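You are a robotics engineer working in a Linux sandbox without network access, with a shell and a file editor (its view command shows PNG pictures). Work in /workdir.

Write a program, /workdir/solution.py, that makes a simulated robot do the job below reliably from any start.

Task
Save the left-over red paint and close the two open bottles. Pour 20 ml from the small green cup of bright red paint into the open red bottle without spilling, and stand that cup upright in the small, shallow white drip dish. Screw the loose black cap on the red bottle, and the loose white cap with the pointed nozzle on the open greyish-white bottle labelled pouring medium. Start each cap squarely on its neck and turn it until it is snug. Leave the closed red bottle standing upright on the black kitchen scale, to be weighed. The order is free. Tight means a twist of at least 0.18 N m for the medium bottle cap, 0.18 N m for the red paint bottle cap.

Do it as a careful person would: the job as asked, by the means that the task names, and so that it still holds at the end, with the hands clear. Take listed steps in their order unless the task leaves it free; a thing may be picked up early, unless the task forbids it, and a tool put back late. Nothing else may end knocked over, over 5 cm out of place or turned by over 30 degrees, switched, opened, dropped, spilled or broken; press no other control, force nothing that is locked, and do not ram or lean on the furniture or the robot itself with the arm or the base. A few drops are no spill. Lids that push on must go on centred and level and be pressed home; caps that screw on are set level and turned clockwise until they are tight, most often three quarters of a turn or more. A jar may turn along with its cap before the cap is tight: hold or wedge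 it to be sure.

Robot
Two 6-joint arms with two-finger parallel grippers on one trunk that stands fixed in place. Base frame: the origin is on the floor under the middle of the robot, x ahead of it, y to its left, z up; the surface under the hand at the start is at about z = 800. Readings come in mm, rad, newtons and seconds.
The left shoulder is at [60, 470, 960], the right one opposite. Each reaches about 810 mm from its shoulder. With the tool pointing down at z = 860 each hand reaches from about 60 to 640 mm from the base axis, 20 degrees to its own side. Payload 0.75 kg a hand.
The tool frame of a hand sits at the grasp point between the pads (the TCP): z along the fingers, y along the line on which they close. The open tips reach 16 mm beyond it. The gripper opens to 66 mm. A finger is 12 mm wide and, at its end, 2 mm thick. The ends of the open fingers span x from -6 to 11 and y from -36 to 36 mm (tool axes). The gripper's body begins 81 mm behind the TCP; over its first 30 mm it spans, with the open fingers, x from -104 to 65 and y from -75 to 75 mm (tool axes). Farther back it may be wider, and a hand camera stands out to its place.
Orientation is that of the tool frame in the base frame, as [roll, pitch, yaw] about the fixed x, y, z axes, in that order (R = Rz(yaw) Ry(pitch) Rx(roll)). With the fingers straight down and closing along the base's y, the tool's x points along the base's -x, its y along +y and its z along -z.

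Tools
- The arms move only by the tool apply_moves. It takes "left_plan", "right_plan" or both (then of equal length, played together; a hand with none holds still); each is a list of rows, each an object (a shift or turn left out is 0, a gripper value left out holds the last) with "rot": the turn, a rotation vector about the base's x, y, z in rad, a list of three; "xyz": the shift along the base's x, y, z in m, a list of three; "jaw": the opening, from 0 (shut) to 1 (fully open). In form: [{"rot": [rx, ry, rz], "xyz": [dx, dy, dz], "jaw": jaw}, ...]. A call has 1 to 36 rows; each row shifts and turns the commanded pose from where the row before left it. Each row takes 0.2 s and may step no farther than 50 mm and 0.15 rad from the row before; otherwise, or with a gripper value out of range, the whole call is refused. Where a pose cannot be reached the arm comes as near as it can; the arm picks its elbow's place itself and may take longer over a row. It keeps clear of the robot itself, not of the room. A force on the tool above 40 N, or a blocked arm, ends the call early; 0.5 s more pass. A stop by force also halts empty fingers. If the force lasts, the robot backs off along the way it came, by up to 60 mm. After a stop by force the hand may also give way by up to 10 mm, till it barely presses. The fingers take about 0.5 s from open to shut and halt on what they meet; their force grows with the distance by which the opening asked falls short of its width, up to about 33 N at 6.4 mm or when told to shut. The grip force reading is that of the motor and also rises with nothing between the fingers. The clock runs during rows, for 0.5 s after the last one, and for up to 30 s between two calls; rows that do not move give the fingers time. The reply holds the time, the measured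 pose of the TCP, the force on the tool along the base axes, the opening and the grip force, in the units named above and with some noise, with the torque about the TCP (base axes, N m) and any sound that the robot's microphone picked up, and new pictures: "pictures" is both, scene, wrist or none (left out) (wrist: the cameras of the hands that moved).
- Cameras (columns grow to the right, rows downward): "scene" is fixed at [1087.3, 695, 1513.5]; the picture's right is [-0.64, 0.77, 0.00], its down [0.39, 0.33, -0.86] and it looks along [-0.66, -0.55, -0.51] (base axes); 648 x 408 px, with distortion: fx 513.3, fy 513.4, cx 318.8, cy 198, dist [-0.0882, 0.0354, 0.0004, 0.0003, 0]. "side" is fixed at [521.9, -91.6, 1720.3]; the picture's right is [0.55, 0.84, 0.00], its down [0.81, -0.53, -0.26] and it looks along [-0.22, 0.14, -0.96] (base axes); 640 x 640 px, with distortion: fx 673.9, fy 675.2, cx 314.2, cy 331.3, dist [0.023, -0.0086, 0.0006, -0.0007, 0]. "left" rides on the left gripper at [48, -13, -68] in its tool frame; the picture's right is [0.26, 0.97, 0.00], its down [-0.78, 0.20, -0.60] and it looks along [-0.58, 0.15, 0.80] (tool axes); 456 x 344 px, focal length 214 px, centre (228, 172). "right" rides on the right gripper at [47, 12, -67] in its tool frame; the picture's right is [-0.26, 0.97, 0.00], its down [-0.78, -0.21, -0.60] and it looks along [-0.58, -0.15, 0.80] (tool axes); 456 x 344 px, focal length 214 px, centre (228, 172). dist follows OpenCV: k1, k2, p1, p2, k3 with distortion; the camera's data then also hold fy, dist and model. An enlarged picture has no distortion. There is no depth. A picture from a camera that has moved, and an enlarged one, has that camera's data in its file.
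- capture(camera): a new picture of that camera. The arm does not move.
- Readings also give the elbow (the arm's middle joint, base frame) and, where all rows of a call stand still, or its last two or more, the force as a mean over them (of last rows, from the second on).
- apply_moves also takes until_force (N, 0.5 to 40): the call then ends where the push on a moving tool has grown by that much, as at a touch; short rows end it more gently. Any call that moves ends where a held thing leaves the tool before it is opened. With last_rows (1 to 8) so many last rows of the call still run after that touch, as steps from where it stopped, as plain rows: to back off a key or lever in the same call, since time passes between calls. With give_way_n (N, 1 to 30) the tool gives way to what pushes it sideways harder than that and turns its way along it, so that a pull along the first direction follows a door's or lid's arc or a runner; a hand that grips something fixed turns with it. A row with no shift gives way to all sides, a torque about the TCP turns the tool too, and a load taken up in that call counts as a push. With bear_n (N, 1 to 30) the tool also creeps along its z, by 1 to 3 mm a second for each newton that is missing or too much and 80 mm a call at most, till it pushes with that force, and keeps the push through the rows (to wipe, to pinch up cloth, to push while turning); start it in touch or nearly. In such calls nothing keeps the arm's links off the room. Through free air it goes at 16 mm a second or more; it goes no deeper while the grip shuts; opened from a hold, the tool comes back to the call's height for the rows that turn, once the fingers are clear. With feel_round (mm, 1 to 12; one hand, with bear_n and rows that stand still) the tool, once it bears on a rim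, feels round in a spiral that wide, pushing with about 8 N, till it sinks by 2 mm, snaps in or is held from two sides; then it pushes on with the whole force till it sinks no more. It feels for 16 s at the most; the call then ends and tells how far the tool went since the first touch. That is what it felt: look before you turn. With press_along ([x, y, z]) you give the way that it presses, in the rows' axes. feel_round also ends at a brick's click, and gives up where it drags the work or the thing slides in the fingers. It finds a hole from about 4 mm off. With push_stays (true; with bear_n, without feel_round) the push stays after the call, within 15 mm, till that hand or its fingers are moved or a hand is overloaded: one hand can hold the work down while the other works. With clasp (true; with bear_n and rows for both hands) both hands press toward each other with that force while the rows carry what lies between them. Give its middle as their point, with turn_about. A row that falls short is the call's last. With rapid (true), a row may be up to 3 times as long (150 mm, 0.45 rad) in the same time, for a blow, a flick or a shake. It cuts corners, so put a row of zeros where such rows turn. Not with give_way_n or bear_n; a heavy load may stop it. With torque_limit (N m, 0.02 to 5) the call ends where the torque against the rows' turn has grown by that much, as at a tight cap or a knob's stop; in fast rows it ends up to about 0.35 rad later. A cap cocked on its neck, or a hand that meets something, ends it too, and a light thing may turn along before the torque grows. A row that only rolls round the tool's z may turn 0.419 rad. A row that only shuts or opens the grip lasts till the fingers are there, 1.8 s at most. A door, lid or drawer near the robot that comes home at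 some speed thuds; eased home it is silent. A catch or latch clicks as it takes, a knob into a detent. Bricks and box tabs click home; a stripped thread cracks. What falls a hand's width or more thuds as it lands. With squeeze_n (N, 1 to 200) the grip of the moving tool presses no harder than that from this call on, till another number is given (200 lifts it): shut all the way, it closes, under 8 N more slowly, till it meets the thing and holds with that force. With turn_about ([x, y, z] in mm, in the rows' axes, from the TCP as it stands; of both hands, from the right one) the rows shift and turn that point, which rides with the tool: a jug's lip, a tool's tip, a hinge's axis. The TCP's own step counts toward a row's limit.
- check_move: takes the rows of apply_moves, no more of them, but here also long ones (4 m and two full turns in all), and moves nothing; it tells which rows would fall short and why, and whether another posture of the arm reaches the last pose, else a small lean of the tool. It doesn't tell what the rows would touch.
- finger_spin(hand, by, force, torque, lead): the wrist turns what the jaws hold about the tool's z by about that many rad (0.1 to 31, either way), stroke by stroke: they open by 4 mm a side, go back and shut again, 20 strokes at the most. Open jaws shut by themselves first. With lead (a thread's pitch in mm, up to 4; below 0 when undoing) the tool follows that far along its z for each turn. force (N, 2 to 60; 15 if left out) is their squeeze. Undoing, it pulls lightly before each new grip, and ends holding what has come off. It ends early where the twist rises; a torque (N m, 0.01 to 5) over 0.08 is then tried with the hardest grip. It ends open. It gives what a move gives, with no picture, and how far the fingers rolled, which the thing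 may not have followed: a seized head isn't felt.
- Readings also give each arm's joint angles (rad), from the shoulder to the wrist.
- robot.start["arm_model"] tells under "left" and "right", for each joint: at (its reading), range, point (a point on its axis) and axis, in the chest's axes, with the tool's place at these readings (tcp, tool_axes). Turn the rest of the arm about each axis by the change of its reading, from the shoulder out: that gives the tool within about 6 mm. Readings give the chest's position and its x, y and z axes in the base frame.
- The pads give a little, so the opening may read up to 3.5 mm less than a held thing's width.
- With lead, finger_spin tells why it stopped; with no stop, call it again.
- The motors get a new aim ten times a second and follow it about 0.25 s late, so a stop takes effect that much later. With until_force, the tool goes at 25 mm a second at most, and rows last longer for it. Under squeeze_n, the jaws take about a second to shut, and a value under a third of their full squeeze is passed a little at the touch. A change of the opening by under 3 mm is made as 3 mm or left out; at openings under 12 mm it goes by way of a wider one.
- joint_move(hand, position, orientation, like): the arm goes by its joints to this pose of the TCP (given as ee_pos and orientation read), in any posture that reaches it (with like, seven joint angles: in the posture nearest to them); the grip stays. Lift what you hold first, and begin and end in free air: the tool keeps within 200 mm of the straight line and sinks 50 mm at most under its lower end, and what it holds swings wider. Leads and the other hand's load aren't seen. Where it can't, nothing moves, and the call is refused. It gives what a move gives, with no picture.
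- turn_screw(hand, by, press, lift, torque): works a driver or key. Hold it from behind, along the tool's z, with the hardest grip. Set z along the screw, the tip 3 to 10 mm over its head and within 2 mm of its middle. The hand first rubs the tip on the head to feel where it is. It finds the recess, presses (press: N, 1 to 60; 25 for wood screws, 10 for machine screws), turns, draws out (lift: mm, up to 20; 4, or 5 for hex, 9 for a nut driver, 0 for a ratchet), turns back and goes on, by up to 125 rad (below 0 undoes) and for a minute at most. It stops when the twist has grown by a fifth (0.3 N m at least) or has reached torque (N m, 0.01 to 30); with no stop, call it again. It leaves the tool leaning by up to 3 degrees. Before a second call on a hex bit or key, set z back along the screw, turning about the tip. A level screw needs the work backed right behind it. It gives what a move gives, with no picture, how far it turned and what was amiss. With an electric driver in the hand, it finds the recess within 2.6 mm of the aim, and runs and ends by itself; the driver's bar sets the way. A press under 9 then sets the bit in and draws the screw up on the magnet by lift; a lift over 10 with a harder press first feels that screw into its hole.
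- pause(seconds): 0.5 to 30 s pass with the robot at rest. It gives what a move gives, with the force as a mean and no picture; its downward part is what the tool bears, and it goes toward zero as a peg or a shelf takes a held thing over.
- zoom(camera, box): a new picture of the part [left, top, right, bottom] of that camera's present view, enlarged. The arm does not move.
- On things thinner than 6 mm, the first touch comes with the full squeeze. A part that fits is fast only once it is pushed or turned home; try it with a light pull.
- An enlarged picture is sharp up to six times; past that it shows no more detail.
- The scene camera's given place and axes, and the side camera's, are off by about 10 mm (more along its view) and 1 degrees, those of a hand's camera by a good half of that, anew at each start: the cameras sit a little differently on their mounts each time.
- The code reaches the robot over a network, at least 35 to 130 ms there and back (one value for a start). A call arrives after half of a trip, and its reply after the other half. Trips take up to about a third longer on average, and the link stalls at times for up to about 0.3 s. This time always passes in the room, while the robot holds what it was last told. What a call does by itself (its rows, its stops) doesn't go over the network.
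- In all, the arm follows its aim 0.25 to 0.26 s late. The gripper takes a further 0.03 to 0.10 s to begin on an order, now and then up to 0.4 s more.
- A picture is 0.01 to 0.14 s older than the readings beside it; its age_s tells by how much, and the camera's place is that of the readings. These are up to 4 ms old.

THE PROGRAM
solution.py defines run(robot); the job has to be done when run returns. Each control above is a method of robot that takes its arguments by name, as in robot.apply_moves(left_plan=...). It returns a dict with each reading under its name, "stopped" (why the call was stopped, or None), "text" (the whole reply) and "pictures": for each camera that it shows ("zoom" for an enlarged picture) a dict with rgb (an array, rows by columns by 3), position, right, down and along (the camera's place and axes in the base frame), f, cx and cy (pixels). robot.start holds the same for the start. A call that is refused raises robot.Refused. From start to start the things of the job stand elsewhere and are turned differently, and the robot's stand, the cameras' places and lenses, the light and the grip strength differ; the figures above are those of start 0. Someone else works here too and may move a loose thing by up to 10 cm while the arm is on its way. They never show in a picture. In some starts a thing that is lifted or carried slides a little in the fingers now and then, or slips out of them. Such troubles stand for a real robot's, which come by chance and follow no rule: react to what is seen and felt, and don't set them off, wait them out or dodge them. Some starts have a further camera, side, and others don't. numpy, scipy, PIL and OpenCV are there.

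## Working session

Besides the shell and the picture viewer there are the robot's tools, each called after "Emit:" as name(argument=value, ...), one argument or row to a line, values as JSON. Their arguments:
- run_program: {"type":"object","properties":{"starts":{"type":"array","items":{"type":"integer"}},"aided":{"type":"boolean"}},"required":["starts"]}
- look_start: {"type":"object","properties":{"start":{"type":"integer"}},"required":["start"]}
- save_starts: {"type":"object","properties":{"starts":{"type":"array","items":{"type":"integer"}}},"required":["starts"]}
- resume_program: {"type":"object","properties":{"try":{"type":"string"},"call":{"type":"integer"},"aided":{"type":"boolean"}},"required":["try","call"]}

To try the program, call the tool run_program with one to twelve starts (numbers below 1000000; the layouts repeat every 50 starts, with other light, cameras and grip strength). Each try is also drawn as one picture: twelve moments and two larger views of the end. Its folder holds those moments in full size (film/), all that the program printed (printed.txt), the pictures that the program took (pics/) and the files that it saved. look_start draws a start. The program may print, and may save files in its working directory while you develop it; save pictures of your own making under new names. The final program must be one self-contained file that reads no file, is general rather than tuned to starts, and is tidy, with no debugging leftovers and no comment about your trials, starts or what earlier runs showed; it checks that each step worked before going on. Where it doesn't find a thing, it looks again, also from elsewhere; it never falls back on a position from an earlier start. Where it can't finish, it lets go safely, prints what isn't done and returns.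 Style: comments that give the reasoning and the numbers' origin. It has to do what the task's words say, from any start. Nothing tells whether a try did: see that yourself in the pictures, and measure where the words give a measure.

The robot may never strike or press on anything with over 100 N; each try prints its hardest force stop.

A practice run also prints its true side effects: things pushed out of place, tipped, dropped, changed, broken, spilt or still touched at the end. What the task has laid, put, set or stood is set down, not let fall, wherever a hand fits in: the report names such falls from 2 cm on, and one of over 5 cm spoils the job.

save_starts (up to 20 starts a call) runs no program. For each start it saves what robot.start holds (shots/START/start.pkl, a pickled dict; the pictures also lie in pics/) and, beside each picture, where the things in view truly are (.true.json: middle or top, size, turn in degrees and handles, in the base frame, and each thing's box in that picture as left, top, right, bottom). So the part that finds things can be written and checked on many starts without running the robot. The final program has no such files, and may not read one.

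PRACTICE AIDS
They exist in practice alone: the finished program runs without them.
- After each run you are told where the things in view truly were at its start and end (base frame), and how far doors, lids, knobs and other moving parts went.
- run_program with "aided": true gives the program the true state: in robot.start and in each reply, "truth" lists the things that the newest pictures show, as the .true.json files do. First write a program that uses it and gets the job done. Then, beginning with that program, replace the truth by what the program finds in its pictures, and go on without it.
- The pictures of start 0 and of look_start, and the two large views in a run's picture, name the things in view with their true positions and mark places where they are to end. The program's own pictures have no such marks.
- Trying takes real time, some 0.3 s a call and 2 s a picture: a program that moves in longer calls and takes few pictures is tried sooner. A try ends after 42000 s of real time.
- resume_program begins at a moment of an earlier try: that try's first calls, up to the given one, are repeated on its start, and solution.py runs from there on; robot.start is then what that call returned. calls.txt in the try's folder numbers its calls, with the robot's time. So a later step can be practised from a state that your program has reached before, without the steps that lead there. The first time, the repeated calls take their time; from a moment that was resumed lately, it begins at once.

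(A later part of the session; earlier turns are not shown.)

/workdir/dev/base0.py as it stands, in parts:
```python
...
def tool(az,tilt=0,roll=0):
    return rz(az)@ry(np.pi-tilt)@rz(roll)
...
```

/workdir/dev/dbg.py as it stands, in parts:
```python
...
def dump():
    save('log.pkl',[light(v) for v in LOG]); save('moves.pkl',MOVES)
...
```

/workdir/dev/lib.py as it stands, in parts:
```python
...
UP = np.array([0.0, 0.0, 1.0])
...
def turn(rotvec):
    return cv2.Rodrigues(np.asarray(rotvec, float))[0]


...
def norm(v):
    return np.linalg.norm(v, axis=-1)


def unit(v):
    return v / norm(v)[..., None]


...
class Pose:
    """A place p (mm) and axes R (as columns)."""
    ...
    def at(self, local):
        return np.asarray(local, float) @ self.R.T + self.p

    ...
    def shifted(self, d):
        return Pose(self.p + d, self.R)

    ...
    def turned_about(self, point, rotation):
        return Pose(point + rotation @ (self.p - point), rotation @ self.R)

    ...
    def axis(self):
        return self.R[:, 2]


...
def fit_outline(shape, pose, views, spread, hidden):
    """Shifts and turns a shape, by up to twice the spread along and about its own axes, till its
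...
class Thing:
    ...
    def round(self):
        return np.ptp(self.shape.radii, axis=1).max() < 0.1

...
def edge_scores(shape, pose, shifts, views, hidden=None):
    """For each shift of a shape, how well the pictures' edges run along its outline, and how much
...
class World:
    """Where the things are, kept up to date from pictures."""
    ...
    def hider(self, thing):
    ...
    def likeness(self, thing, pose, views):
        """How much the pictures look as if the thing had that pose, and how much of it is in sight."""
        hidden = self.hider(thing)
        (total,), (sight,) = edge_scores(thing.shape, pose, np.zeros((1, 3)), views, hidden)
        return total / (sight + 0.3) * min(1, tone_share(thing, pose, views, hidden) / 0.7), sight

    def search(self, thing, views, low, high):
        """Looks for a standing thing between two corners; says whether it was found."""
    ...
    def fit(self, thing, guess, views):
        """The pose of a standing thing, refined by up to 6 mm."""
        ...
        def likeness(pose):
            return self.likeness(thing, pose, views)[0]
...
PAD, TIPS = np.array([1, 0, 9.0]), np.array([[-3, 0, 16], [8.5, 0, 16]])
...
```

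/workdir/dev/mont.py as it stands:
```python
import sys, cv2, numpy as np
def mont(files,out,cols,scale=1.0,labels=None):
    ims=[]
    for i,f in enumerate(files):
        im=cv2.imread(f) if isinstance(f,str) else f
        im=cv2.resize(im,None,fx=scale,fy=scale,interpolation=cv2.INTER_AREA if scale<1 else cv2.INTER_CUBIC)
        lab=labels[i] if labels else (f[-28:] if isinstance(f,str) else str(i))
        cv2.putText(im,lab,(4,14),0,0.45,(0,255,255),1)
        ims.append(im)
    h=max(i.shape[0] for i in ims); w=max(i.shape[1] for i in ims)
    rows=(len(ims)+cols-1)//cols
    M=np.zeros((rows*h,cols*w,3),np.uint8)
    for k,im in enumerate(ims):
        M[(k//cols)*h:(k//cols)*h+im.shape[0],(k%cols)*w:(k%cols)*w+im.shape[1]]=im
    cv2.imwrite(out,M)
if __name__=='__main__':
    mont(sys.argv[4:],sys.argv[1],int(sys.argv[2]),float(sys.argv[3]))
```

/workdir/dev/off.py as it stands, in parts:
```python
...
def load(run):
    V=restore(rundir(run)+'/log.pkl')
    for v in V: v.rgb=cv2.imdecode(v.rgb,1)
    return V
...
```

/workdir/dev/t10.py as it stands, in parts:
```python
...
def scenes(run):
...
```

```bash
cd /workdir/dev; cat > t20.py <<'EOF'
"""cases of measure_held with the guess and the truth"""
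from t10 import *
import re,copy
def cases():
    out=[]
    for run in sorted(glob.glob('/workdir/runs/033*')+glob.glob('/workdir/runs/036*')):
        N={}; offs=[]
        for l in open(run+'/notes.txt'):
            m=re.search(r'#(\d+) (measure\w*):([^,]*?)(,\S+)? at \[(.*?)\] moved \[(.*?)\] \[(.*?)\].*like (\S+)(?: true-mine \[(.*?)\] tilt (\S+))?',l)
            if not m: continue
            f=lambda k:np.array(m.group(k).split(),float) if m.group(k) else None
            N[int(m.group(1))]=dict(kind=m.group(2),name=m.group(3),arm=(m.group(4) or ',')[1:].split(',')[0],p=f(5),d=f(6),r=np.radians(f(7)),t=f(9),tilt=m.group(10))
            if m.group(2)=='measure' and m.group(9): offs.append((f(5),f(9)))
        for W,g in scenes(run):
            n=N.get(g[-1].call)
            if not n or n['kind']!='measure_held' or n['t'] is None: continue
            t=W.things[n['name']]; fit=t.pose
            guess=Pose(fit.p-n['d'],turn(n['r']).T@fit.R)
            w=np.array([1/(30+norm((p-fit.p)[:2]))**3 for p,_ in offs]); off=w@np.array([o for _,o in offs])/w.sum()
            off[2]={'medium bottle':-17.7*(t.shape.height>170),'red bottle':-2.2*(t.shape.height>150.5)}.get(n['name'],0)
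            true=fit.at(UP*t.shape.height/2)+n['t']-off
            out.append(dict(key=run[-11:-8]+'_'+run[-2:]+'#%d'%g[-1].call,name=n['name'],views=g,guess=guess,old=fit,true=true,tilt=float(n['tilt']),tool=g[0].postures[n['arm']=='right'].tool,
                       things={k:(x.shape,x.rest) for k,x in W.things.items()}))
    return out
def world(c):
    W=World(None)
    for k,(s,p) in c['things'].items(): W.things[k].shape,W.things[k].rest=s,p
    return W,W.things[c['name']]
def err(c,pose):
    t=c['things'][c['name']][0]
    return norm(pose.at(UP*t.height/2)-c['true']), np.degrees(np.arccos(min(1,pose.axis[2])))-c['tilt']
if __name__=='__main__':
    C=cases(); pickle.dump(C,open('/tmp/held.pkl','wb')); print(len(C))
EOF
python3 t20.py; ls -la /tmp/held.pkl
cat > t21.py <<'EOF'
from t20 import *
C=pickle.load(open('/tmp/held.pkl','rb'))[int(sys.argv[1])::2]
def slid(thing,guess,tool,views,hidden):
    side=tool.R[:,1]; across=unit(np.cross(side,guess.axis))
    shifts=np.array([a*across-b*guess.axis for a in np.arange(-8,9,2) for b in np.arange(-6,7,1.5)])
    best=[]
    for drop,k in product((0,12,24),range(-8,9)):
        pose=guess.shifted(-guess.axis*drop).turned_about(tool.at(PAD),turn(side*k*3.5/max(thing.shape.height,45)))
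        total,sight=edge_scores(thing.shape,pose,shifts,views,hidden)
        s=total/(sight+0.3); best.append((s.max(),pose.shifted(shifts[s.argmax()])))
    return max(best,key=lambda b:b[0])[1]
R=[]
for c in C:
    W,t=world(c); views,guess,hidden=c['views'],c['guess'],W.hider(t); tw=0 if t.round else 1
    near=[1.2,1.2,1.2,.025,.025,.025*tw]
    F=lambda p,s:fit_outline(t.shape,p,views,s,hidden)[0]
    t0=time.time(); a=F(guess,near); t1=time.time()
    b=F(F(guess,[4,4,6,.12,.12,.1*tw]),near); t2=time.time()
    s=slid(t,guess,c['tool'],views,hidden); t3=time.time(); s=F(s,[1.5,1.5,1.5,.04,.04,.1*tw])
    r=[(W.likeness(t,p,views)[0],*err(c,p)) for p in (a,b,s)]; R.append((c['key'],c['name'],r,(a,b,s)))
    print(c['key'],c['name'][:9].ljust(9),' | '.join('%.2f %4.1f %5.1f'%x for x in r),'t %.1f %.1f %.1f'%(t1-t0,t2-t1,t3-t2),flush=True)
    for v in views: v.__dict__.pop('edges',None)
pickle.dump(R,open('/tmp/R%s.pkl'%sys.argv[1],'wb'))
EOF
export OMP_NUM_THREADS=1 OPENBLAS_NUM_THREADS=1; (python3 t21.py 0 > /tmp/a0.txt & python3 t21.py 1 > /tmp/a1.txt; wait); sort -k2,2 -s /tmp/a0.txt /tmp/a1.txt | awk '{print}' | head -170
```

```text
177
-rw-r--r-- 1 agent agent 462846026 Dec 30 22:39 /tmp/held.pkl
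033_66#285 black cap 0.40  0.7   0.9 | 0.40  0.8   0.8 | 0.40  0.7   0.9 t 0.1 0.2 0.7
033_67#279 black cap 0.27  0.9   0.9 | 0.27  0.8   1.0 | 0.26  0.8   0.9 t 0.1 0.2 0.7
033_71#301 black cap 0.35  1.2   1.0 | 0.35  1.2   0.5 | 0.35  1.2   0.6 t 0.1 0.2 0.7
033_73#244 black cap 0.50  1.1   1.4 | 0.50  1.1   1.0 | 0.50  1.4   2.7 t 0.1 0.2 0.8
033_73#335 black cap 0.23  0.6   1.7 | 0.26  0.8   1.7 | 0.19  2.5   2.1 t 0.1 0.2 0.7
036_66#377 black cap 0.42  1.2   0.8 | 0.42  1.1   1.0 | 0.40  1.2  -0.0 t 0.1 0.2 0.7
036_72#274 black cap 0.35  0.4   1.9 | 0.35  0.5   1.9 | 0.33  1.3   0.7 t 0.1 0.2 0.7
036_75#366 black cap 0.35  0.9   1.5 | 0.36  0.9   1.7 | 0.36  0.9   1.8 t 0.1 0.2 0.7
033_68#268 black cap 0.27  0.5   0.6 | 0.27  0.6   1.2 | 0.27  0.5   0.7 t 0.1 0.2 0.7
033_69#285 black cap 0.25  1.4  -0.1 | 0.26  1.3  -1.4 | 0.27  1.2  -1.3 t 0.1 0.2 0.7
033_72#391 black cap 0.32  0.5   0.6 | 0.33  0.5   0.6 | 0.32  0.6   0.7 t 0.1 0.2 0.7
036_74#282 black cap 0.37  0.9   1.2 | 0.25  3.7   1.1 | 0.37  0.8   1.7 t 0.1 0.2 0.7
036_76#300 black cap 0.39  1.7   1.1 | 0.41  1.1   0.9 | 0.40  1.4   0.6 t 0.1 0.2 0.7
033_66#189 cup       0.47  1.5   1.1 | 0.28  3.8  -0.7 | 0.45  1.5   0.4 t 0.1 0.3 0.7
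033_67#184 cup       0.45  3.9  -0.3 | 0.46  2.8   1.0 | 0.48  2.8  -0.3 t 0.1 0.3 0.7
033_68#94 cup       0.60  2.2   0.6 | 0.59  2.4   0.7 | 0.58  2.5   0.6 t 0.2 0.6 1.0
033_69#111 cup       0.56  2.0   0.6 | 0.56  1.9   0.5 | 0.57  2.0   0.7 t 0.2 0.5 0.9
033_70#98 cup       0.57  1.9  -1.2 | 0.54  1.3   1.9 | 0.56  2.4   0.2 t 0.2 0.6 0.9
033_71#176 cup       0.48  0.9   0.3 | 0.53  0.7  -0.3 | 0.53  0.7  -0.1 t 0.2 0.4 0.7
033_72#110 cup       0.33  2.4  -1.2 | 0.40  4.5   4.7 | 0.38  4.8  10.3 t 0.2 0.6 1.0
033_72#191 cup       0.46  3.1  -2.2 | 0.45  3.1  -2.2 | 0.46  2.9  -1.9 t 0.2 0.6 1.0
033_72#231 cup       0.27  2.7  -1.2 | 0.28  2.7   1.4 | 0.27  3.1   6.5 t 0.1 0.3 0.6
033_73#110 cup       0.57  1.3   0.3 | 0.51  3.6   3.0 | 0.55  1.5   0.2 t 0.2 0.5 0.9
036_66#198 cup       0.49  1.4   0.9 | 0.43  1.9   0.3 | 0.45  1.9   2.1 t 0.1 0.3 0.7
036_66#222 cup       0.30  1.7   0.6 | 0.43  1.3  -0.2 | 0.48  3.6   0.7 t 0.1 0.2 0.7
036_66#274 cup       0.42  2.1   2.4 | 0.43  2.0   3.1 | 0.41  2.1   2.4 t 0.1 0.3 0.7
036_70#105 cup       0.56  2.9   0.5 | 0.57  2.4  -0.6 | 0.53  2.4  -0.6 t 0.2 0.5 1.0
036_70#183 cup       0.53  2.0   1.0 | 0.55  1.8   1.2 | 0.56  1.6   0.5 t 0.1 0.3 0.7
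036_72#171 cup       0.44  2.5   0.4 | 0.43  3.1   1.8 | 0.48  2.3   0.1 t 0.1 0.3 0.7
036_74#110 cup       0.64  2.0  -0.5 | 0.63  2.0  -0.3 | 0.63  2.0  -0.3 t 0.3 0.6 1.0
036_74#182 cup       0.52  0.7  -0.5 | 0.52  1.7   0.8 | 0.51  0.5  -0.2 t 0.2 0.5 0.7
036_75#181 cup       0.40  2.4   1.4 | 0.47  3.1   3.5 | 0.50  1.7  -0.2 t 0.1 0.2 0.7
036_75#205 cup       0.02  7.8  -3.9 | 0.23  8.1   2.7 | 0.43  9.8  -1.5 t 0.1 0.2 0.7
036_75#224 cup       0.45  3.0  -1.2 | 0.47  3.2  -1.5 | 0.48  2.9  -1.3 t 0.1 0.2 0.7
036_75#273 cup       0.49  0.5  -0.7 | 0.49  1.3  -1.4 | 0.49  1.2  -1.4 t 0.1 0.3 0.7
036_76#108 cup       0.30  5.2 -11.7 | 0.54  1.0   0.5 | 0.61  1.1   0.6 t 0.2 0.6 1.0
036_76#204 cup       0.34  2.4  -0.6 | 0.46  0.6  -0.6 | 0.46  0.6  -0.5 t 0.1 0.3 0.8
033_66#109 cup       0.57  1.5   0.1 | 0.56  1.5   0.4 | 0.54  1.7   0.4 t 0.3 0.6 1.0
033_67#115 cup       0.56  1.0  -2.0 | 0.56  1.2  -1.1 | 0.57  1.2  -1.0 t 0.2 0.5 0.9
033_68#175 cup       0.49  2.1   1.4 | 0.54  1.6   1.3 | 0.56  1.7   0.7 t 0.2 0.4 0.7
033_69#189 cup       0.53  1.6   0.7 | 0.53  1.6   1.0 | 0.53  1.7   0.5 t 0.2 0.4 0.7
033_70#176 cup       0.53  2.1  -0.1 | 0.54  1.0   0.5 | 0.53  0.4  -0.1 t 0.1 0.4 0.7
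033_71#97 cup       0.57  1.5  -0.8 | 0.56  1.5  -0.8 | 0.58  1.7  -0.4 t 0.2 0.6 0.9
033_72#167 cup       0.42  3.2   2.1 | 0.43  3.4   3.6 | 0.46  2.9   2.6 t 0.2 0.6 1.0
033_72#213 cup       0.47  3.4  -2.6 | 0.44  3.6  -2.6 | 0.47  3.4  -2.6 t 0.2 0.6 1.0
033_72#293 cup       0.54  1.2  -0.6 | 0.55  0.9  -0.5 | 0.56  0.9  -0.7 t 0.2 0.5 0.7
033_73#199 cup       0.43  1.3   0.6 | 0.49  1.5   1.1 | 0.48  2.0   3.3 t 0.2 0.5 0.8
036_66#111 cup       0.55  1.5  -0.0 | 0.57  1.8  -0.1 | 0.56  1.5   0.0 t 0.2 0.4 0.9
036_66#210 cup       0.15  5.3  -7.4 | 0.47  2.1   0.6 | 0.50  1.1   0.2 t 0.1 0.3 0.7
036_66#235 cup       0.43  1.9   0.5 | 0.41  1.9   0.4 | 0.35  4.6   2.3 t 0.1 0.2 0.6
036_66#284 cup       0.49  2.2   1.5 | 0.36  3.4   3.2 | 0.47  2.2   1.7 t 0.1 0.3 0.7
036_70#171 cup       0.50  1.5  -0.9 | 0.54  0.8  -0.1 | 0.53  1.6  -0.3 t 0.1 0.3 0.7
036_72#101 cup       0.56  2.0   0.8 | 0.59  2.0   0.8 | 0.59  2.0   0.8 t 0.2 0.5 0.9
036_72#184 cup       0.45  3.1  -0.5 | 0.50  1.8   2.6 | 0.43  3.7   0.2 t 0.1 0.2 0.7
036_74#175 cup       0.55  0.8   2.1 | 0.54  0.8   0.2 | 0.53  1.9  -0.2 t 0.1 0.4 0.7
036_75#105 cup       0.58  1.1   0.0 | 0.58  1.1  -0.2 | 0.57  1.1  -0.1 t 0.1 0.3 0.9
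036_75#189 cup       0.24  6.6  -3.6 | 0.52  2.8   0.2 | 0.54  1.3  -1.6 t 0.1 0.2 0.7
036_75#214 cup       0.49  3.6   0.0 | 0.35  5.7  -0.0 | 0.47  2.5   0.8 t 0.1 0.2 0.7
036_75#233 cup       0.40  5.1  -0.3 | 0.49  2.9  -1.1 | 0.49  3.0  -1.2 t 0.1 0.3 0.7
036_75#285 cup       0.49  1.0   1.6 | 0.50  2.8   4.4 | 0.49  0.3   0.4 t 0.1 0.3 0.7
036_76#191 cup       0.42  1.1   1.1 | 0.51  1.0  -0.2 | 0.43  1.5   1.9 t 0.1 0.3 0.7
033_66#388 medium bo 0.28  0.5  -0.6 | 0.33  2.5   0.1 | 0.27  1.1  -0.5 t 0.1 0.4 0.8
033_67#389 medium bo 0.32  0.5  -0.6 | 0.32  0.5  -0.6 | 0.30  8.1   3.9 t 0.2 0.7 1.0
033_67#502 medium bo 0.29  0.2   0.4 | 0.29  0.7   0.4 | 0.28  2.2   2.1 t 0.3 1.0 1.0
033_69#660 medium bo 0.26  1.0  -0.4 | 0.32  0.9   0.3 | 0.26  1.5  -0.0 t 0.3 0.8 1.0
033_71#396 medium bo 0.31  1.1   0.9 | 0.31  0.5   1.0 | 0.32  0.5   1.1 t 0.2 0.7 0.9
033_71#507 medium bo 0.37  1.4   0.7 | 0.34  1.3   0.7 | 0.34  5.6   2.9 t 0.3 0.8 0.9
033_72#631 medium bo 0.34  1.3   0.6 | 0.28  1.5   1.1 | 0.31  0.9   1.3 t 0.3 0.9 0.9
033_73#438 medium bo 0.32  1.6   0.2 | 0.32  1.5   0.2 | 0.32  1.5   0.1 t 0.2 0.6 0.9
033_73#566 medium bo 0.27  1.1   0.2 | 0.27  1.2   0.2 | 0.28  1.6   1.5 t 0.3 0.9 1.0
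036_66#491 medium bo 0.24  1.6  -0.8 | 0.30  1.9  -0.0 | 0.25  7.4   3.0 t 0.1 0.4 0.7
036_66#714 medium bo 0.31  1.0   0.4 | 0.28  0.8   0.7 | 0.28  0.8   0.4 t 0.2 0.7 0.9
036_72#398 medium bo 0.35  0.7   0.4 | 0.36  1.1   1.1 | 0.35  0.7   0.4 t 0.2 0.8 0.9
036_72#504 medium bo 0.32  0.6   0.9 | 0.32  0.6   0.4 | 0.32  0.6   0.4 t 0.3 0.9 0.9
036_74#392 medium bo 0.32  0.9   0.2 | 0.31  0.8   0.7 | 0.32  4.5   2.0 t 0.2 0.7 0.9
036_74#511 medium bo 0.33  1.4   0.7 | 0.32  0.6   0.2 | 0.33  1.4   0.7 t 0.3 1.0 1.0
036_75#483 medium bo 0.37  1.1   0.7 | 0.34  0.7   0.6 | 0.37  2.1   1.7 t 0.2 0.7 0.9
036_75#577 medium bo 0.29  0.5   0.6 | 0.29  0.6   0.6 | 0.28  1.2   0.4 t 0.3 1.0 1.0
036_76#402 medium bo 0.33  1.5   0.3 | 0.33  1.3   0.4 | 0.33  1.3   0.4 t 0.2 0.7 0.9
036_76#546 medium bo 0.37  0.8   0.3 | 0.37  0.9   0.3 | 0.36  1.3   0.1 t 0.3 1.0 1.0
033_68#353 medium bo 0.32  1.2   0.6 | 0.32  1.2   0.6 | 0.32  1.2   0.6 t 0.2 0.6 0.8
033_69#379 medium bo 0.31  0.8   0.2 | 0.31  0.8   0.2 | 0.31  1.2   0.4 t 0.2 0.6 0.8
033_72#484 medium bo 0.34  1.2   0.2 | 0.34  1.2   0.2 | 0.35  0.9  -0.4 t 0.2 0.7 0.8
036_66#473 medium bo 0.32  1.6  -0.7 | 0.31  1.4  -0.6 | 0.31  1.5  -0.6 t 0.1 0.4 0.7
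036_66#721 medium bo 0.27  0.7   0.7 | 0.31  2.0   0.2 | 0.31  2.0   0.2 t 0.2 0.5 0.8
036_72#383 medium bo 0.35  1.0   0.5 | 0.35  1.0   0.5 | 0.35  1.0   0.5 t 0.2 0.6 0.8
036_72#517 medium bo 0.35  0.6  -0.4 | 0.34  0.6  -0.4 | 0.31  1.3   0.6 t 0.3 0.8 0.9
036_74#400 medium bo 0.31  1.4  -0.3 | 0.32  0.7  -0.6 | 0.33  2.6   1.0 t 0.2 0.5 0.8
036_74#504 medium bo 0.27  0.9   0.1 | 0.28  1.0   0.1 | 0.25  2.4   1.1 t 0.3 0.8 0.9
036_75#475 medium bo 0.36  0.8   0.8 | 0.35  0.8   0.9 | 0.34  2.6   1.2 t 0.2 0.6 0.9
036_75#585 medium bo 0.29  0.8   0.2 | 0.33  0.6   0.4 | 0.33  0.6   0.4 t 0.3 0.9 1.0
036_76#411 medium bo 0.35  0.6   0.4 | 0.36  1.2   0.4 | 0.36  0.4   1.0 t 0.2 0.6 0.9
036_76#526 medium bo 0.31  0.8   0.3 | 0.31  0.8   0.3 | 0.34  0.8   0.1 t 0.3 0.8 0.9
033_66#61 red bottl 0.48  0.9   0.2 | 0.48  0.9   0.2 | 0.48  0.8   0.2 t 0.2 0.7 0.8
033_67#58 red bottl 0.45  1.4  -0.2 | 0.47  3.1   1.0 | 0.54  1.1  -0.1 t 0.2 0.7 0.9
033_68#216 red bottl 0.38  0.8  -0.1 | 0.39  0.5   0.1 | 0.39  0.3  -0.1 t 0.2 0.5 0.7
033_68#317 red bottl 0.48  0.7   0.2 | 0.48  0.7   0.2 | 0.48  0.7   0.1 t 0.2 0.6 0.7
033_69#225 red bottl 0.41  0.4   0.7 | 0.39  0.5   2.0 | 0.40  0.3   0.9 t 0.2 0.5 0.8
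033_69#343 red bottl 0.49  0.2   0.6 | 0.48  0.5   0.2 | 0.40  1.6   0.4 t 0.2 0.6 0.8
033_70#206 red bottl 0.50  1.4  -0.7 | 0.50  0.7  -0.5 | 0.50  1.5  -0.5 t 0.2 0.6 0.8
033_71#53 red bottl 0.52  0.6  -0.8 | 0.52  0.6  -0.8 | 0.55  0.2  -0.3 t 0.2 0.7 0.8
033_72#328 red bottl 0.45  1.3   0.4 | 0.44  1.3   0.2 | 0.47  0.7   0.4 t 0.2 0.6 0.8
033_72#448 red bottl 0.48  0.6   0.1 | 0.49  0.4   0.1 | 0.48  0.7   0.1 t 0.2 0.6 0.8
036_66#67 red bottl 0.38  1.3   0.9 | 0.38  1.2   0.9 | 0.50  1.0   0.4 t 0.2 0.6 0.8
036_66#318 red bottl 0.35  1.0   0.6 | 0.36  1.1   0.8 | 0.32  1.4   3.0 t 0.2 0.7 0.8
036_66#443 red bottl 0.45  0.3   0.3 | 0.45  0.3   0.3 | 0.45  0.3   0.3 t 0.2 0.7 0.8
036_70#57 red bottl 0.27  4.8  -2.5 | 0.49  1.1  -0.3 | 0.53  0.6  -0.0 t 0.3 0.8 0.9
036_70#228 red bottl 0.30 21.7  -0.5 | 0.28 20.7  -0.4 | 0.46  0.6   0.5 t 0.2 0.6 0.8
036_70#273 red bottl 0.31 21.1   1.0 | 0.28 20.7   0.3 | 0.47  0.3   0.3 t 0.2 0.6 0.8
036_70#317 red bottl 0.30 20.3   0.7 | 0.28 20.4   0.1 | 0.47  1.0   0.2 t 0.2 0.6 0.8
036_72#60 red bottl 0.49  0.6   0.1 | 0.48  0.7   0.1 | 0.49  0.6   0.1 t 0.2 0.6 0.8
036_72#214 red bottl 0.46  1.9   0.7 | 0.49  0.2   0.4 | 0.45  1.3   0.9 t 0.2 0.6 0.7
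036_72#345 red bottl 0.38  1.4   1.3 | 0.41  0.3   0.4 | 0.43  0.4   0.5 t 0.2 0.6 0.8
036_74#57 red bottl 0.57  1.0   0.1 | 0.57  1.0   0.1 | 0.56  0.9   0.2 t 0.2 0.7 0.9
036_74#229 red bottl 0.42  0.6   0.6 | 0.43  0.7   0.6 | 0.44  0.8   0.6 t 0.2 0.6 0.8
036_74#346 red bottl 0.48  0.9   0.2 | 0.47  0.9   0.1 | 0.47  0.9   0.0 t 0.3 0.8 0.9
036_75#65 red bottl 0.51  0.1   0.4 | 0.51  0.2   0.4 | 0.52  0.2   0.4 t 0.2 0.7 0.8
036_75#321 red bottl 0.45  0.9   0.4 | 0.46  1.5   0.7 | 0.45  0.7   0.5 t 0.2 0.6 0.8
036_75#441 red bottl 0.33  3.5   1.7 | 0.44  1.0   0.5 | 0.44  1.0   0.5 t 0.2 0.6 0.8
036_76#59 red bottl 0.32  4.4   1.7 | 0.54  0.7   0.3 | 0.54  0.7   0.3 t 0.2 0.6 0.8
036_76#247 red bottl 0.47  0.9   0.2 | 0.42  0.6   0.7 | 0.47  1.0   0.2 t 0.2 0.7 0.8
036_76#356 red bottl 0.52  0.6   0.4 | 0.51  0.6   0.4 | 0.52  0.8   0.5 t 0.2 0.6 0.8
033_66#230 red bottl 0.37  1.4   0.4 | 0.36  1.8   0.3 | 0.36  1.1   0.5 t 0.2 0.6 0.8
033_66#350 red bottl 0.46  0.7   0.5 | 0.46  0.7   0.5 | 0.46  0.7   0.5 t 0.2 0.6 0.8
033_67#217 red bottl 0.12 15.2   2.4 | 0.19 20.1   0.1 | 0.42  1.0   0.1 t 0.2 0.6 0.8
033_67#332 red bottl 0.41  0.6  -0.4 | 0.44  0.7  -0.4 | 0.43  1.0  -0.1 t 0.2 0.5 0.8
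033_68#51 red bottl 0.51  0.6  -0.3 | 0.56  0.6  -0.3 | 0.56  0.6  -0.3 t 0.2 0.7 0.8
033_69#63 red bottl 0.53  0.3   0.3 | 0.53  0.4   0.3 | 0.54  0.3   0.3 t 0.2 0.6 0.8
033_70#51 red bottl 0.35  4.5   1.0 | 0.44  1.2   0.8 | 0.54  0.7   0.2 t 0.3 0.8 0.9
033_70#294 red bottl 0.47  1.7   0.6 | 0.43  1.5   1.2 | 0.49  1.8   0.3 t 0.2 0.6 0.8
033_71#240 red bottl 0.39  0.9   0.3 | 0.45  1.1   0.5 | 0.43  0.8   0.3 t 0.2 0.6 0.8
033_71#357 red bottl 0.34  1.0  -0.8 | 0.49  0.5  -0.2 | 0.49  0.5  -0.2 t 0.2 0.6 0.8
033_72#57 red bottl 0.54  0.1  -0.1 | 0.54  0.2  -0.0 | 0.54  0.2  -0.1 t 0.2 0.7 0.8
033_73#62 red bottl 0.54  1.9   0.6 | 0.54  1.6   0.6 | 0.54  1.8   0.6 t 0.2 0.7 0.9
033_73#284 red bottl 0.46  0.5  -0.4 | 0.47  0.5  -0.3 | 0.46  0.6  -0.3 t 0.2 0.4 0.7
033_73#394 red bottl 0.42  0.5  -0.1 | 0.42  0.4  -0.0 | 0.42  0.5  -0.1 t 0.2 0.5 0.7
036_66#60 red bottl 0.46  1.3   0.2 | 0.47  1.2   0.2 | 0.42  2.0   0.8 t 0.2 0.5 0.7
036_66#329 red bottl 0.37  1.2   0.5 | 0.38  1.1   0.6 | 0.38  1.2   0.2 t 0.2 0.5 0.8
036_66#436 red bottl 0.46  0.7   0.4 | 0.48  1.4   0.3 | 0.46  0.7   0.4 t 0.2 0.5 0.7
036_70#65 red bottl 0.55  1.0   0.1 | 0.55  1.0   0.1 | 0.55  1.0   0.1 t 0.2 0.6 0.8
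036_70#213 red bottl 0.26 20.8  -0.9 | 0.30 18.3   4.1 | 0.50  0.8  -0.6 t 0.2 0.5 0.8
036_70#251 red bottl 0.29 21.5   1.7 | 0.26 17.0   0.6 | 0.47  1.1   0.9 t 0.2 0.5 0.8
036_70#295 red bottl 0.28 20.5   0.0 | 0.27 20.6  -0.0 | 0.47  0.5  -0.8 t 0.2 0.5 0.8
036_72#53 red bottl 0.54  0.8  -0.1 | 0.54  0.8  -0.0 | 0.54  0.8  -0.0 t 0.2 0.6 0.8
036_72#224 red bottl 0.51  1.6   0.2 | 0.50  0.7   0.5 | 0.52  1.4   0.1 t 0.2 0.5 0.8
036_72#335 red bottl 0.38  0.9   0.1 | 0.50  0.7  -0.2 | 0.51  0.5  -0.2 t 0.2 0.5 0.8
036_74#69 red bottl 0.55  1.0   0.1 | 0.55  1.0   0.1 | 0.55  1.0   0.2 t 0.2 0.7 0.9
036_74#217 red bottl 0.38  1.4  -0.7 | 0.38  0.9  -0.5 | 0.38  1.4  -0.7 t 0.2 0.5 0.8
036_74#357 red bottl 0.47  0.9   0.0 | 0.48  0.9   0.0 | 0.47  0.9   0.0 t 0.2 0.7 0.9
036_75#57 red bottl 0.51  0.7   0.2 | 0.52  0.7   0.3 | 0.52  0.7   0.2 t 0.2 0.6 0.8
036_75#327 red bottl 0.47  1.3  -0.1 | 0.47  1.3  -0.0 | 0.46  1.4   0.0 t 0.1 0.5 0.8
036_75#428 red bottl 0.24 13.3   0.9 | 0.28 16.1   0.0 | 0.45  2.3   0.8 t 0.2 0.5 0.8
036_76#67 red bottl 0.50  1.1   0.2 | 0.44  1.3   0.5 | 0.50  1.3   0.3 t 0.2 0.6 0.8
036_76#240 red bottl 0.48  0.6  -0.4 | 0.49  0.8  -0.0 | 0.49  0.6  -0.2 t 0.2 0.5 0.8
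036_76#366 red bottl 0.52  1.7   0.4 | 0.52  1.6   0.4 | 0.52  1.7   0.4 t 0.2 0.5 0.8
033_68#408 white cap 0.28  1.8   0.3 | 0.31  1.8   0.3 | 0.28  1.8   0.3 t 0.2 0.4 0.8
033_69#440 white cap 0.34  0.6   1.6 | 0.30  1.1   3.9 | 0.35  0.6   1.7 t 0.1 0.4 0.8
033_69#513 white cap 0.34  0.7  -0.1 | 0.31  2.4   2.1 | 0.30  2.1  -0.6 t 0.1 0.4 0.8
033_69#543 white cap 0.23  0.6  -1.2 | 0.23  0.7  -1.4 | 0.22  0.5  -0.9 t 0.1 0.3 0.8
033_72#542 white cap 0.39  1.6   0.7 | 0.36  1.6   0.6 | 0.36  1.6   0.7 t 0.2 0.5 0.8
036_66#564 white cap 0.13  9.6 -30.7 | 0.16  9.3 -23.3 | 0.34  0.6   2.5 t 0.1 0.4 0.8
036_66#593 white cap 0.16  3.0  -8.7 | 0.17 10.2   4.8 | 0.18 16.2  -4.4 t 0.1 0.3 0.7
036_74#443 white cap 0.24  1.4   2.0 | 0.24  1.5   2.0 | 0.26  0.7   0.3 t 0.2 0.5 0.8
036_76#464 white cap 0.34  1.0   0.3 | 0.34  1.1   0.3 | 0.34  1.2  -0.0 t 0.2 0.4 0.8
033_66#483 white cap 0.38  1.0   0.1 | 0.38  1.0   0.1 | 0.36  1.0  -0.1 t 0.2 0.4 0.8
033_67#444 white cap 0.27  0.8   2.4 | 0.28  0.7   3.3 | 0.27  0.9   2.4 t 0.2 0.4 0.8
033_69#448 white cap 0.26  1.6   0.1 | 0.23  1.3   2.1 | 0.25  2.0   1.9 t 0.1 0.3 0.8
033_69#535 white cap 0.20  1.7  -6.5 | 0.26  1.8   1.8 | 0.33  1.8   1.5 t 0.2 0.4 0.8
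033_69#602 white cap 0.35  1.0  -0.3 | 0.30  1.5   1.5 | 0.31  1.1  -0.4 t 0.1 0.4 0.8
033_71#447 white cap 0.29  0.4   0.2 | 0.29  0.4   0.1 | 0.29  0.3   0.3 t 0.2 0.4 0.8
```

```bash
cd /workdir/dev; python3 - <<'EOF'
from off import *
R=pickle.load(open('/tmp/R0.pkl','rb'))+pickle.load(open('/tmp/R1.pkl','rb'))
for name,w in (('old',(1.15,1,0)),('slid',(1.15,0,1)),('all',(1.15,1,1)),('all1.1',(1.1,1,1)),('slid1.05',(1.05,0,1)),('max',(1,1,1))):
    out=[]
    for kind in ('cup','red bottle','medium bottle','black cap','white cap'):
        E=np.array([r[np.argmax([x[0]*k for x,k in zip(r,w)])] for _,n,r,_ in R if n==kind])
        out.append('%s %.2f/%.1f %.2f/%.1f'%(kind[:5],E[:,1].mean(),np.percentile(E[:,1],95),abs(E[:,2]).mean(),np.percentile(abs(E[:,2]),95)))
    print(name.ljust(9),' | '.join(out))
for k,n,r,_ in R:
    b=r[np.argmax([x[0]*k for x,k in zip(r,(1.15,1,1))])]
    if b[1]>3 or abs(b[2])>3 or b[0]<.22: print(k,n,np.round(r,2).tolist())
EOF
grep -n "#5[6-9][0-9] \|#60[0-9] " ../runs/036_start66/notes.txt | cut -c1-200
```

```text
old       cup 2.13/3.8 1.03/2.7 | red b 3.41/20.8 0.41/0.9 | mediu 1.04/1.7 0.44/0.9 | black 0.92/1.5 1.05/1.8 | white 1.94/9.0 3.47/22.6
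slid      cup 2.09/3.6 0.91/2.2 | red b 0.89/1.7 0.37/0.8 | mediu 0.97/1.6 0.48/0.9 | black 0.92/1.5 1.05/1.8 | white 1.16/1.8 1.25/2.5
all       cup 2.13/3.8 0.97/2.3 | red b 0.89/1.7 0.37/0.8 | mediu 1.04/1.7 0.44/0.9 | black 0.92/1.5 1.05/1.8 | white 1.16/1.8 1.25/2.5
all1.1    cup 2.12/3.8 0.95/2.3 | red b 0.87/1.7 0.36/0.8 | mediu 1.07/1.9 0.42/0.9 | black 0.93/1.5 1.05/1.8 | white 1.16/1.8 1.24/2.5
slid1.05  cup 2.10/3.6 1.12/2.6 | red b 0.86/1.7 0.36/0.8 | mediu 1.04/1.8 0.48/0.9 | black 0.90/1.4 1.15/1.8 | white 1.73/1.8 0.97/2.5
max       cup 2.05/3.6 1.05/2.9 | red b 0.84/1.6 0.33/0.8 | mediu 1.13/2.2 0.50/1.1 | black 0.90/1.3 1.30/2.2 | white 1.74/1.9 1.14/3.3
033_67#184 cup [[0.45, 3.86, -0.27], [0.46, 2.83, 1.01], [0.48, 2.76, -0.31]]
033_72#110 cup [[0.33, 2.43, -1.17], [0.4, 4.5, 4.75], [0.38, 4.79, 10.33]]
033_72#191 cup [[0.46, 3.15, -2.23], [0.45, 3.11, -2.19], [0.46, 2.89, -1.89]]
036_66#222 cup [[0.3, 1.67, 0.59], [0.43, 1.32, -0.16], [0.48, 3.56, 0.73]]
036_66#593 white cap [[0.16, 3.03, -8.73], [0.17, 10.25, 4.85], [0.18, 16.21, -4.41]]
036_75#205 cup [[0.02, 7.85, -3.92], [0.23, 8.08, 2.68], [0.43, 9.75, -1.47]]
033_72#167 cup [[0.42, 3.24, 2.08], [0.43, 3.36, 3.64], [0.46, 2.93, 2.63]]
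033_72#213 cup [[0.47, 3.4, -2.65], [0.44, 3.64, -2.62], [0.47, 3.39, -2.61]]
036_72#184 cup [[0.45, 3.14, -0.48], [0.5, 1.85, 2.58], [0.43, 3.74, 0.23]]
036_75#214 cup [[0.49, 3.65, 0.01], [0.35, 5.65, -0.0], [0.47, 2.54, 0.84]]
278: 842.8 #560   settle right [ 400.  -93. 1005.] [-1.1 -0.  -4.9] -> [ 1.   0.5 -0.5] 0.5deg n 1 F [17. 19.  6.]
279: 842.8 #560 carry:right  
280: 842.8 #564 measure_held:white cap,right at [398.5 -93.6 988.8] moved [-2.7 -0.6  3. ] [-10.7   0.   -0.1] deg tilt 10.1 like 0.15 true-mine [10.7  0.4 -3.2] tilt 32 
281: 849.3 #566   settle right [ 354. -183. 1005.] [-0.2 -0.5 -4.6] -> [-0.5 -0.  -3.1] 0.5deg n 1 F [9. 9. 4.]
282: 852.7 #567   settle right [ 354. -183.  836.] [-0.9  1.  -2.4] -> [-0.9  1.  -2.4] 0.5deg n 0 F [3. 2. 6.]
283: 852.7 #567 carry:right  
284: 852.7 #570 refresh:right False 
285: 852.7 #573 measure_held:white cap,right at [ 357.1 -182.6  822.6] moved [ 0.   0.2 -0.5] [0.2 0.4 0. ] deg tilt 0.5 like 0.14 true-mine [ 8.9 -5.2 -3.4] tilt 30 
286: 863.3 #580   settle right [ 356. -181.  813.] [1.4 0.8 2.9] -> [0.1 0.3 0.8] 0.7deg n 6 F [-6. -4.  0.]
287: 872.3 #587   settle right [ 356. -181.  805.] [ 2.   0.8 -3.2] -> [-0.4 -1.7 -0.1] 0.7deg n 6 F [-2.  7. 16.]
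288: 878.2 #593 measure_held:white cap,right at [ 355.3 -179.3  803. ] moved [-1.4 -0.6  0.6] [2.  0.9 0. ] deg tilt 2.4 like 0.18 true-mine [ 3.4 -1.7 -0.8] tilt 11 
289: 880.8 #594 jaws: right (66.0,) -> 65.3 F 0.0 
290: 890.1 #597 release:right  
291: 890.1 #597 put:right  
292: 891.9 #598 jaws: left (66.0,) -> 66.1 F 0.0 
293: 902.8 #602 release:left  
```

```bash
cd /workdir; grep -H "Trying\|Not done" runs/0[23]*/printed.txt | cut -c1-200; ls runs | tr '\n' ' '
```

```text
runs/024_start0/printed.txt:Trying to pour 20 ml into the red bottle: no camera can read the scale
runs/024_start0/printed.txt:Trying to close the red bottle: the black cap turns and turns without getting tight
runs/024_start0/printed.txt:Trying to close the red bottle: the right arm can't reach [276. -10. 992.]
runs/024_start0/printed.txt:Trying to close the red bottle: the red bottle is no longer where it was
runs/024_start0/printed.txt:Trying to close the red bottle: the left arm was stopped: stopped in row 2 (left hand): the force on the tool passed its limit at 40 N (the readings are from after the stop
runs/024_start0/printed.txt:Not done: close the red bottle; stand the red bottle on the scale; close the medium bottle; put the medium bottle back; see that all is still in place
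runs/026_start0/printed.txt:Trying to close the medium bottle: the fingers closed to 1 mm on the medium bottle, which is 60 mm wide
runs/026_start0/printed.txt:Trying to close the medium bottle: the fingers closed to 0 mm on the medium bottle, which is 60 mm wide
runs/026_start0/printed.txt:Trying to close the medium bottle: the fingers closed to 0 mm on the medium bottle, which is 60 mm wide
runs/026_start0/printed.txt:Trying to close the medium bottle: the right arm was stopped in row 5 (right hand): the held thing left the tool; the commanded pose is now the measured one
runs/026_start0/printed.txt:Not done: close the medium bottle; put the medium bottle back; see that all is still in place
runs/028_start7/printed.txt:Trying to pour 20 ml into the red bottle: the arm can't tilt the cup so far
runs/029_start61/printed.txt:Trying to close the medium bottle: the right arm was stopped in row 5 (right hand): the held thing left the tool; the commanded pose is now the measured one
runs/029_start62/printed.txt:Trying to close the red bottle: the black cap sits askew in the fingers
runs/029_start63/printed.txt:Trying to close the red bottle: the black cap sits askew in the fingers
runs/029_start65/printed.txt:Trying to close the medium bottle: the white cap sits askew in the fingers
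runs/033_start66/printed.txt:Trying to close the medium bottle: the medium bottle is not seen standing where it should
runs/033_start66/printed.txt:Trying to put the medium bottle back: the medium bottle is not seen standing where it should
runs/033_start66/printed.txt:Trying to put the medium bottle back: the medium bottle is no longer where it was
runs/033_start66/printed.txt:Trying to put the medium bottle back: the medium bottle is no longer where it was
runs/033_start66/printed.txt:Trying to put the medium bottle back: the medium bottle is no longer where it was
runs/033_start66/printed.txt:Not done: put the medium bottle back; see that all is still in place
runs/033_start67/printed.txt:Trying to close the medium bottle: the right arm was stopped in row 7 (right hand): the held thing left the tool; the commanded pose is now the measured one
runs/033_start69/printed.txt:Trying to close the medium bottle: the white cap sits askew in the fingers
runs/033_start69/printed.txt:Trying to close the medium bottle: the white cap sits askew in the fingers
runs/033_start70/printed.txt:Trying to close the red bottle: the fingers closed to 0 mm on the red bottle, which is 53 mm wide
runs/033_start70/printed.txt:Trying to close the red bottle: the fingers closed to 0 mm on the red bottle, which is 53 mm wide
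runs/033_start70/printed.txt:Trying to close the red bottle: the fingers closed to 0 mm on the red bottle, which is 53 mm wide
runs/033_start70/printed.txt:Trying to close the red bottle: the fingers closed to 0 mm on the red bottle, which is 53 mm wide
runs/033_start70/printed.txt:Not done: close the red bottle; stand the red bottle on the scale; close the medium bottle; put the medium bottle back; see that all is still in place
runs/033_start71/printed.txt:Trying to close the red bottle: the left arm was stopped in row 13 (left hand): the held thing left the tool; the commanded pose is now the measured one
runs/033_start72/printed.txt:Trying to pour 20 ml into the red bottle: the paint doesn't arrive in the bottle
runs/033_start73/printed.txt:Trying to close the medium bottle: the medium bottle is no longer where it was
runs/036_start66/printed.txt:Trying to stand the cup in the dish: the left arm can't reach [590. 137. 845.]
runs/036_start66/printed.txt:Trying to close the medium bottle: the white cap sits askew in the fingers
runs/036_start70/printed.txt:Trying to close the red bottle: the left arm was stopped in row 3 (left hand): the force on the tool passed its limit at 40 N (the readings are from after the stop); the c
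runs/036_start70/printed.txt:Trying to close the red bottle: something holds the left hand back
runs/036_start70/printed.txt:Trying to close the red bottle: something holds the left hand back
runs/036_start70/printed.txt:Trying to close the red bottle: something holds the left hand back
runs/036_start70/printed.txt:Trying to close the red bottle: something holds the left hand back
runs/036_start70/printed.txt:Not done: close the red bottle; stand the red bottle on the scale; close the medium bottle; put the medium bottle back; see that all is still in place
runs/036_start75/printed.txt:Trying to stand the cup in the dish: the cup comes down on something
005_start21 006_start21 007_start21 008_start21 008_start3 009_start3 009_start9 010_start3 011_start3 012_start3 013_start3 014_start3 015_start3 016_start3 017_start3 018_start3 019_start3 020_start3 021_start3 022_start3 023_start0 023_start12 023_start21 023_start34 023_start45 023_start7 024_start0 025_start0 025_start1 025_start2 026_start0 027_start0 028_start0 028_start7 029_start60 029_start61 029_start62 029_start63 029_start64 029_start65 030_start64 031_start0 032_start0 032_start64 033_start66 033_start67 033_start68 033_start69 033_start70 033_start71 033_start72 033_start73 034_start70 035_start70 036_start66 036_start70 036_start72 036_start74 036_start75 036_start76 
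```

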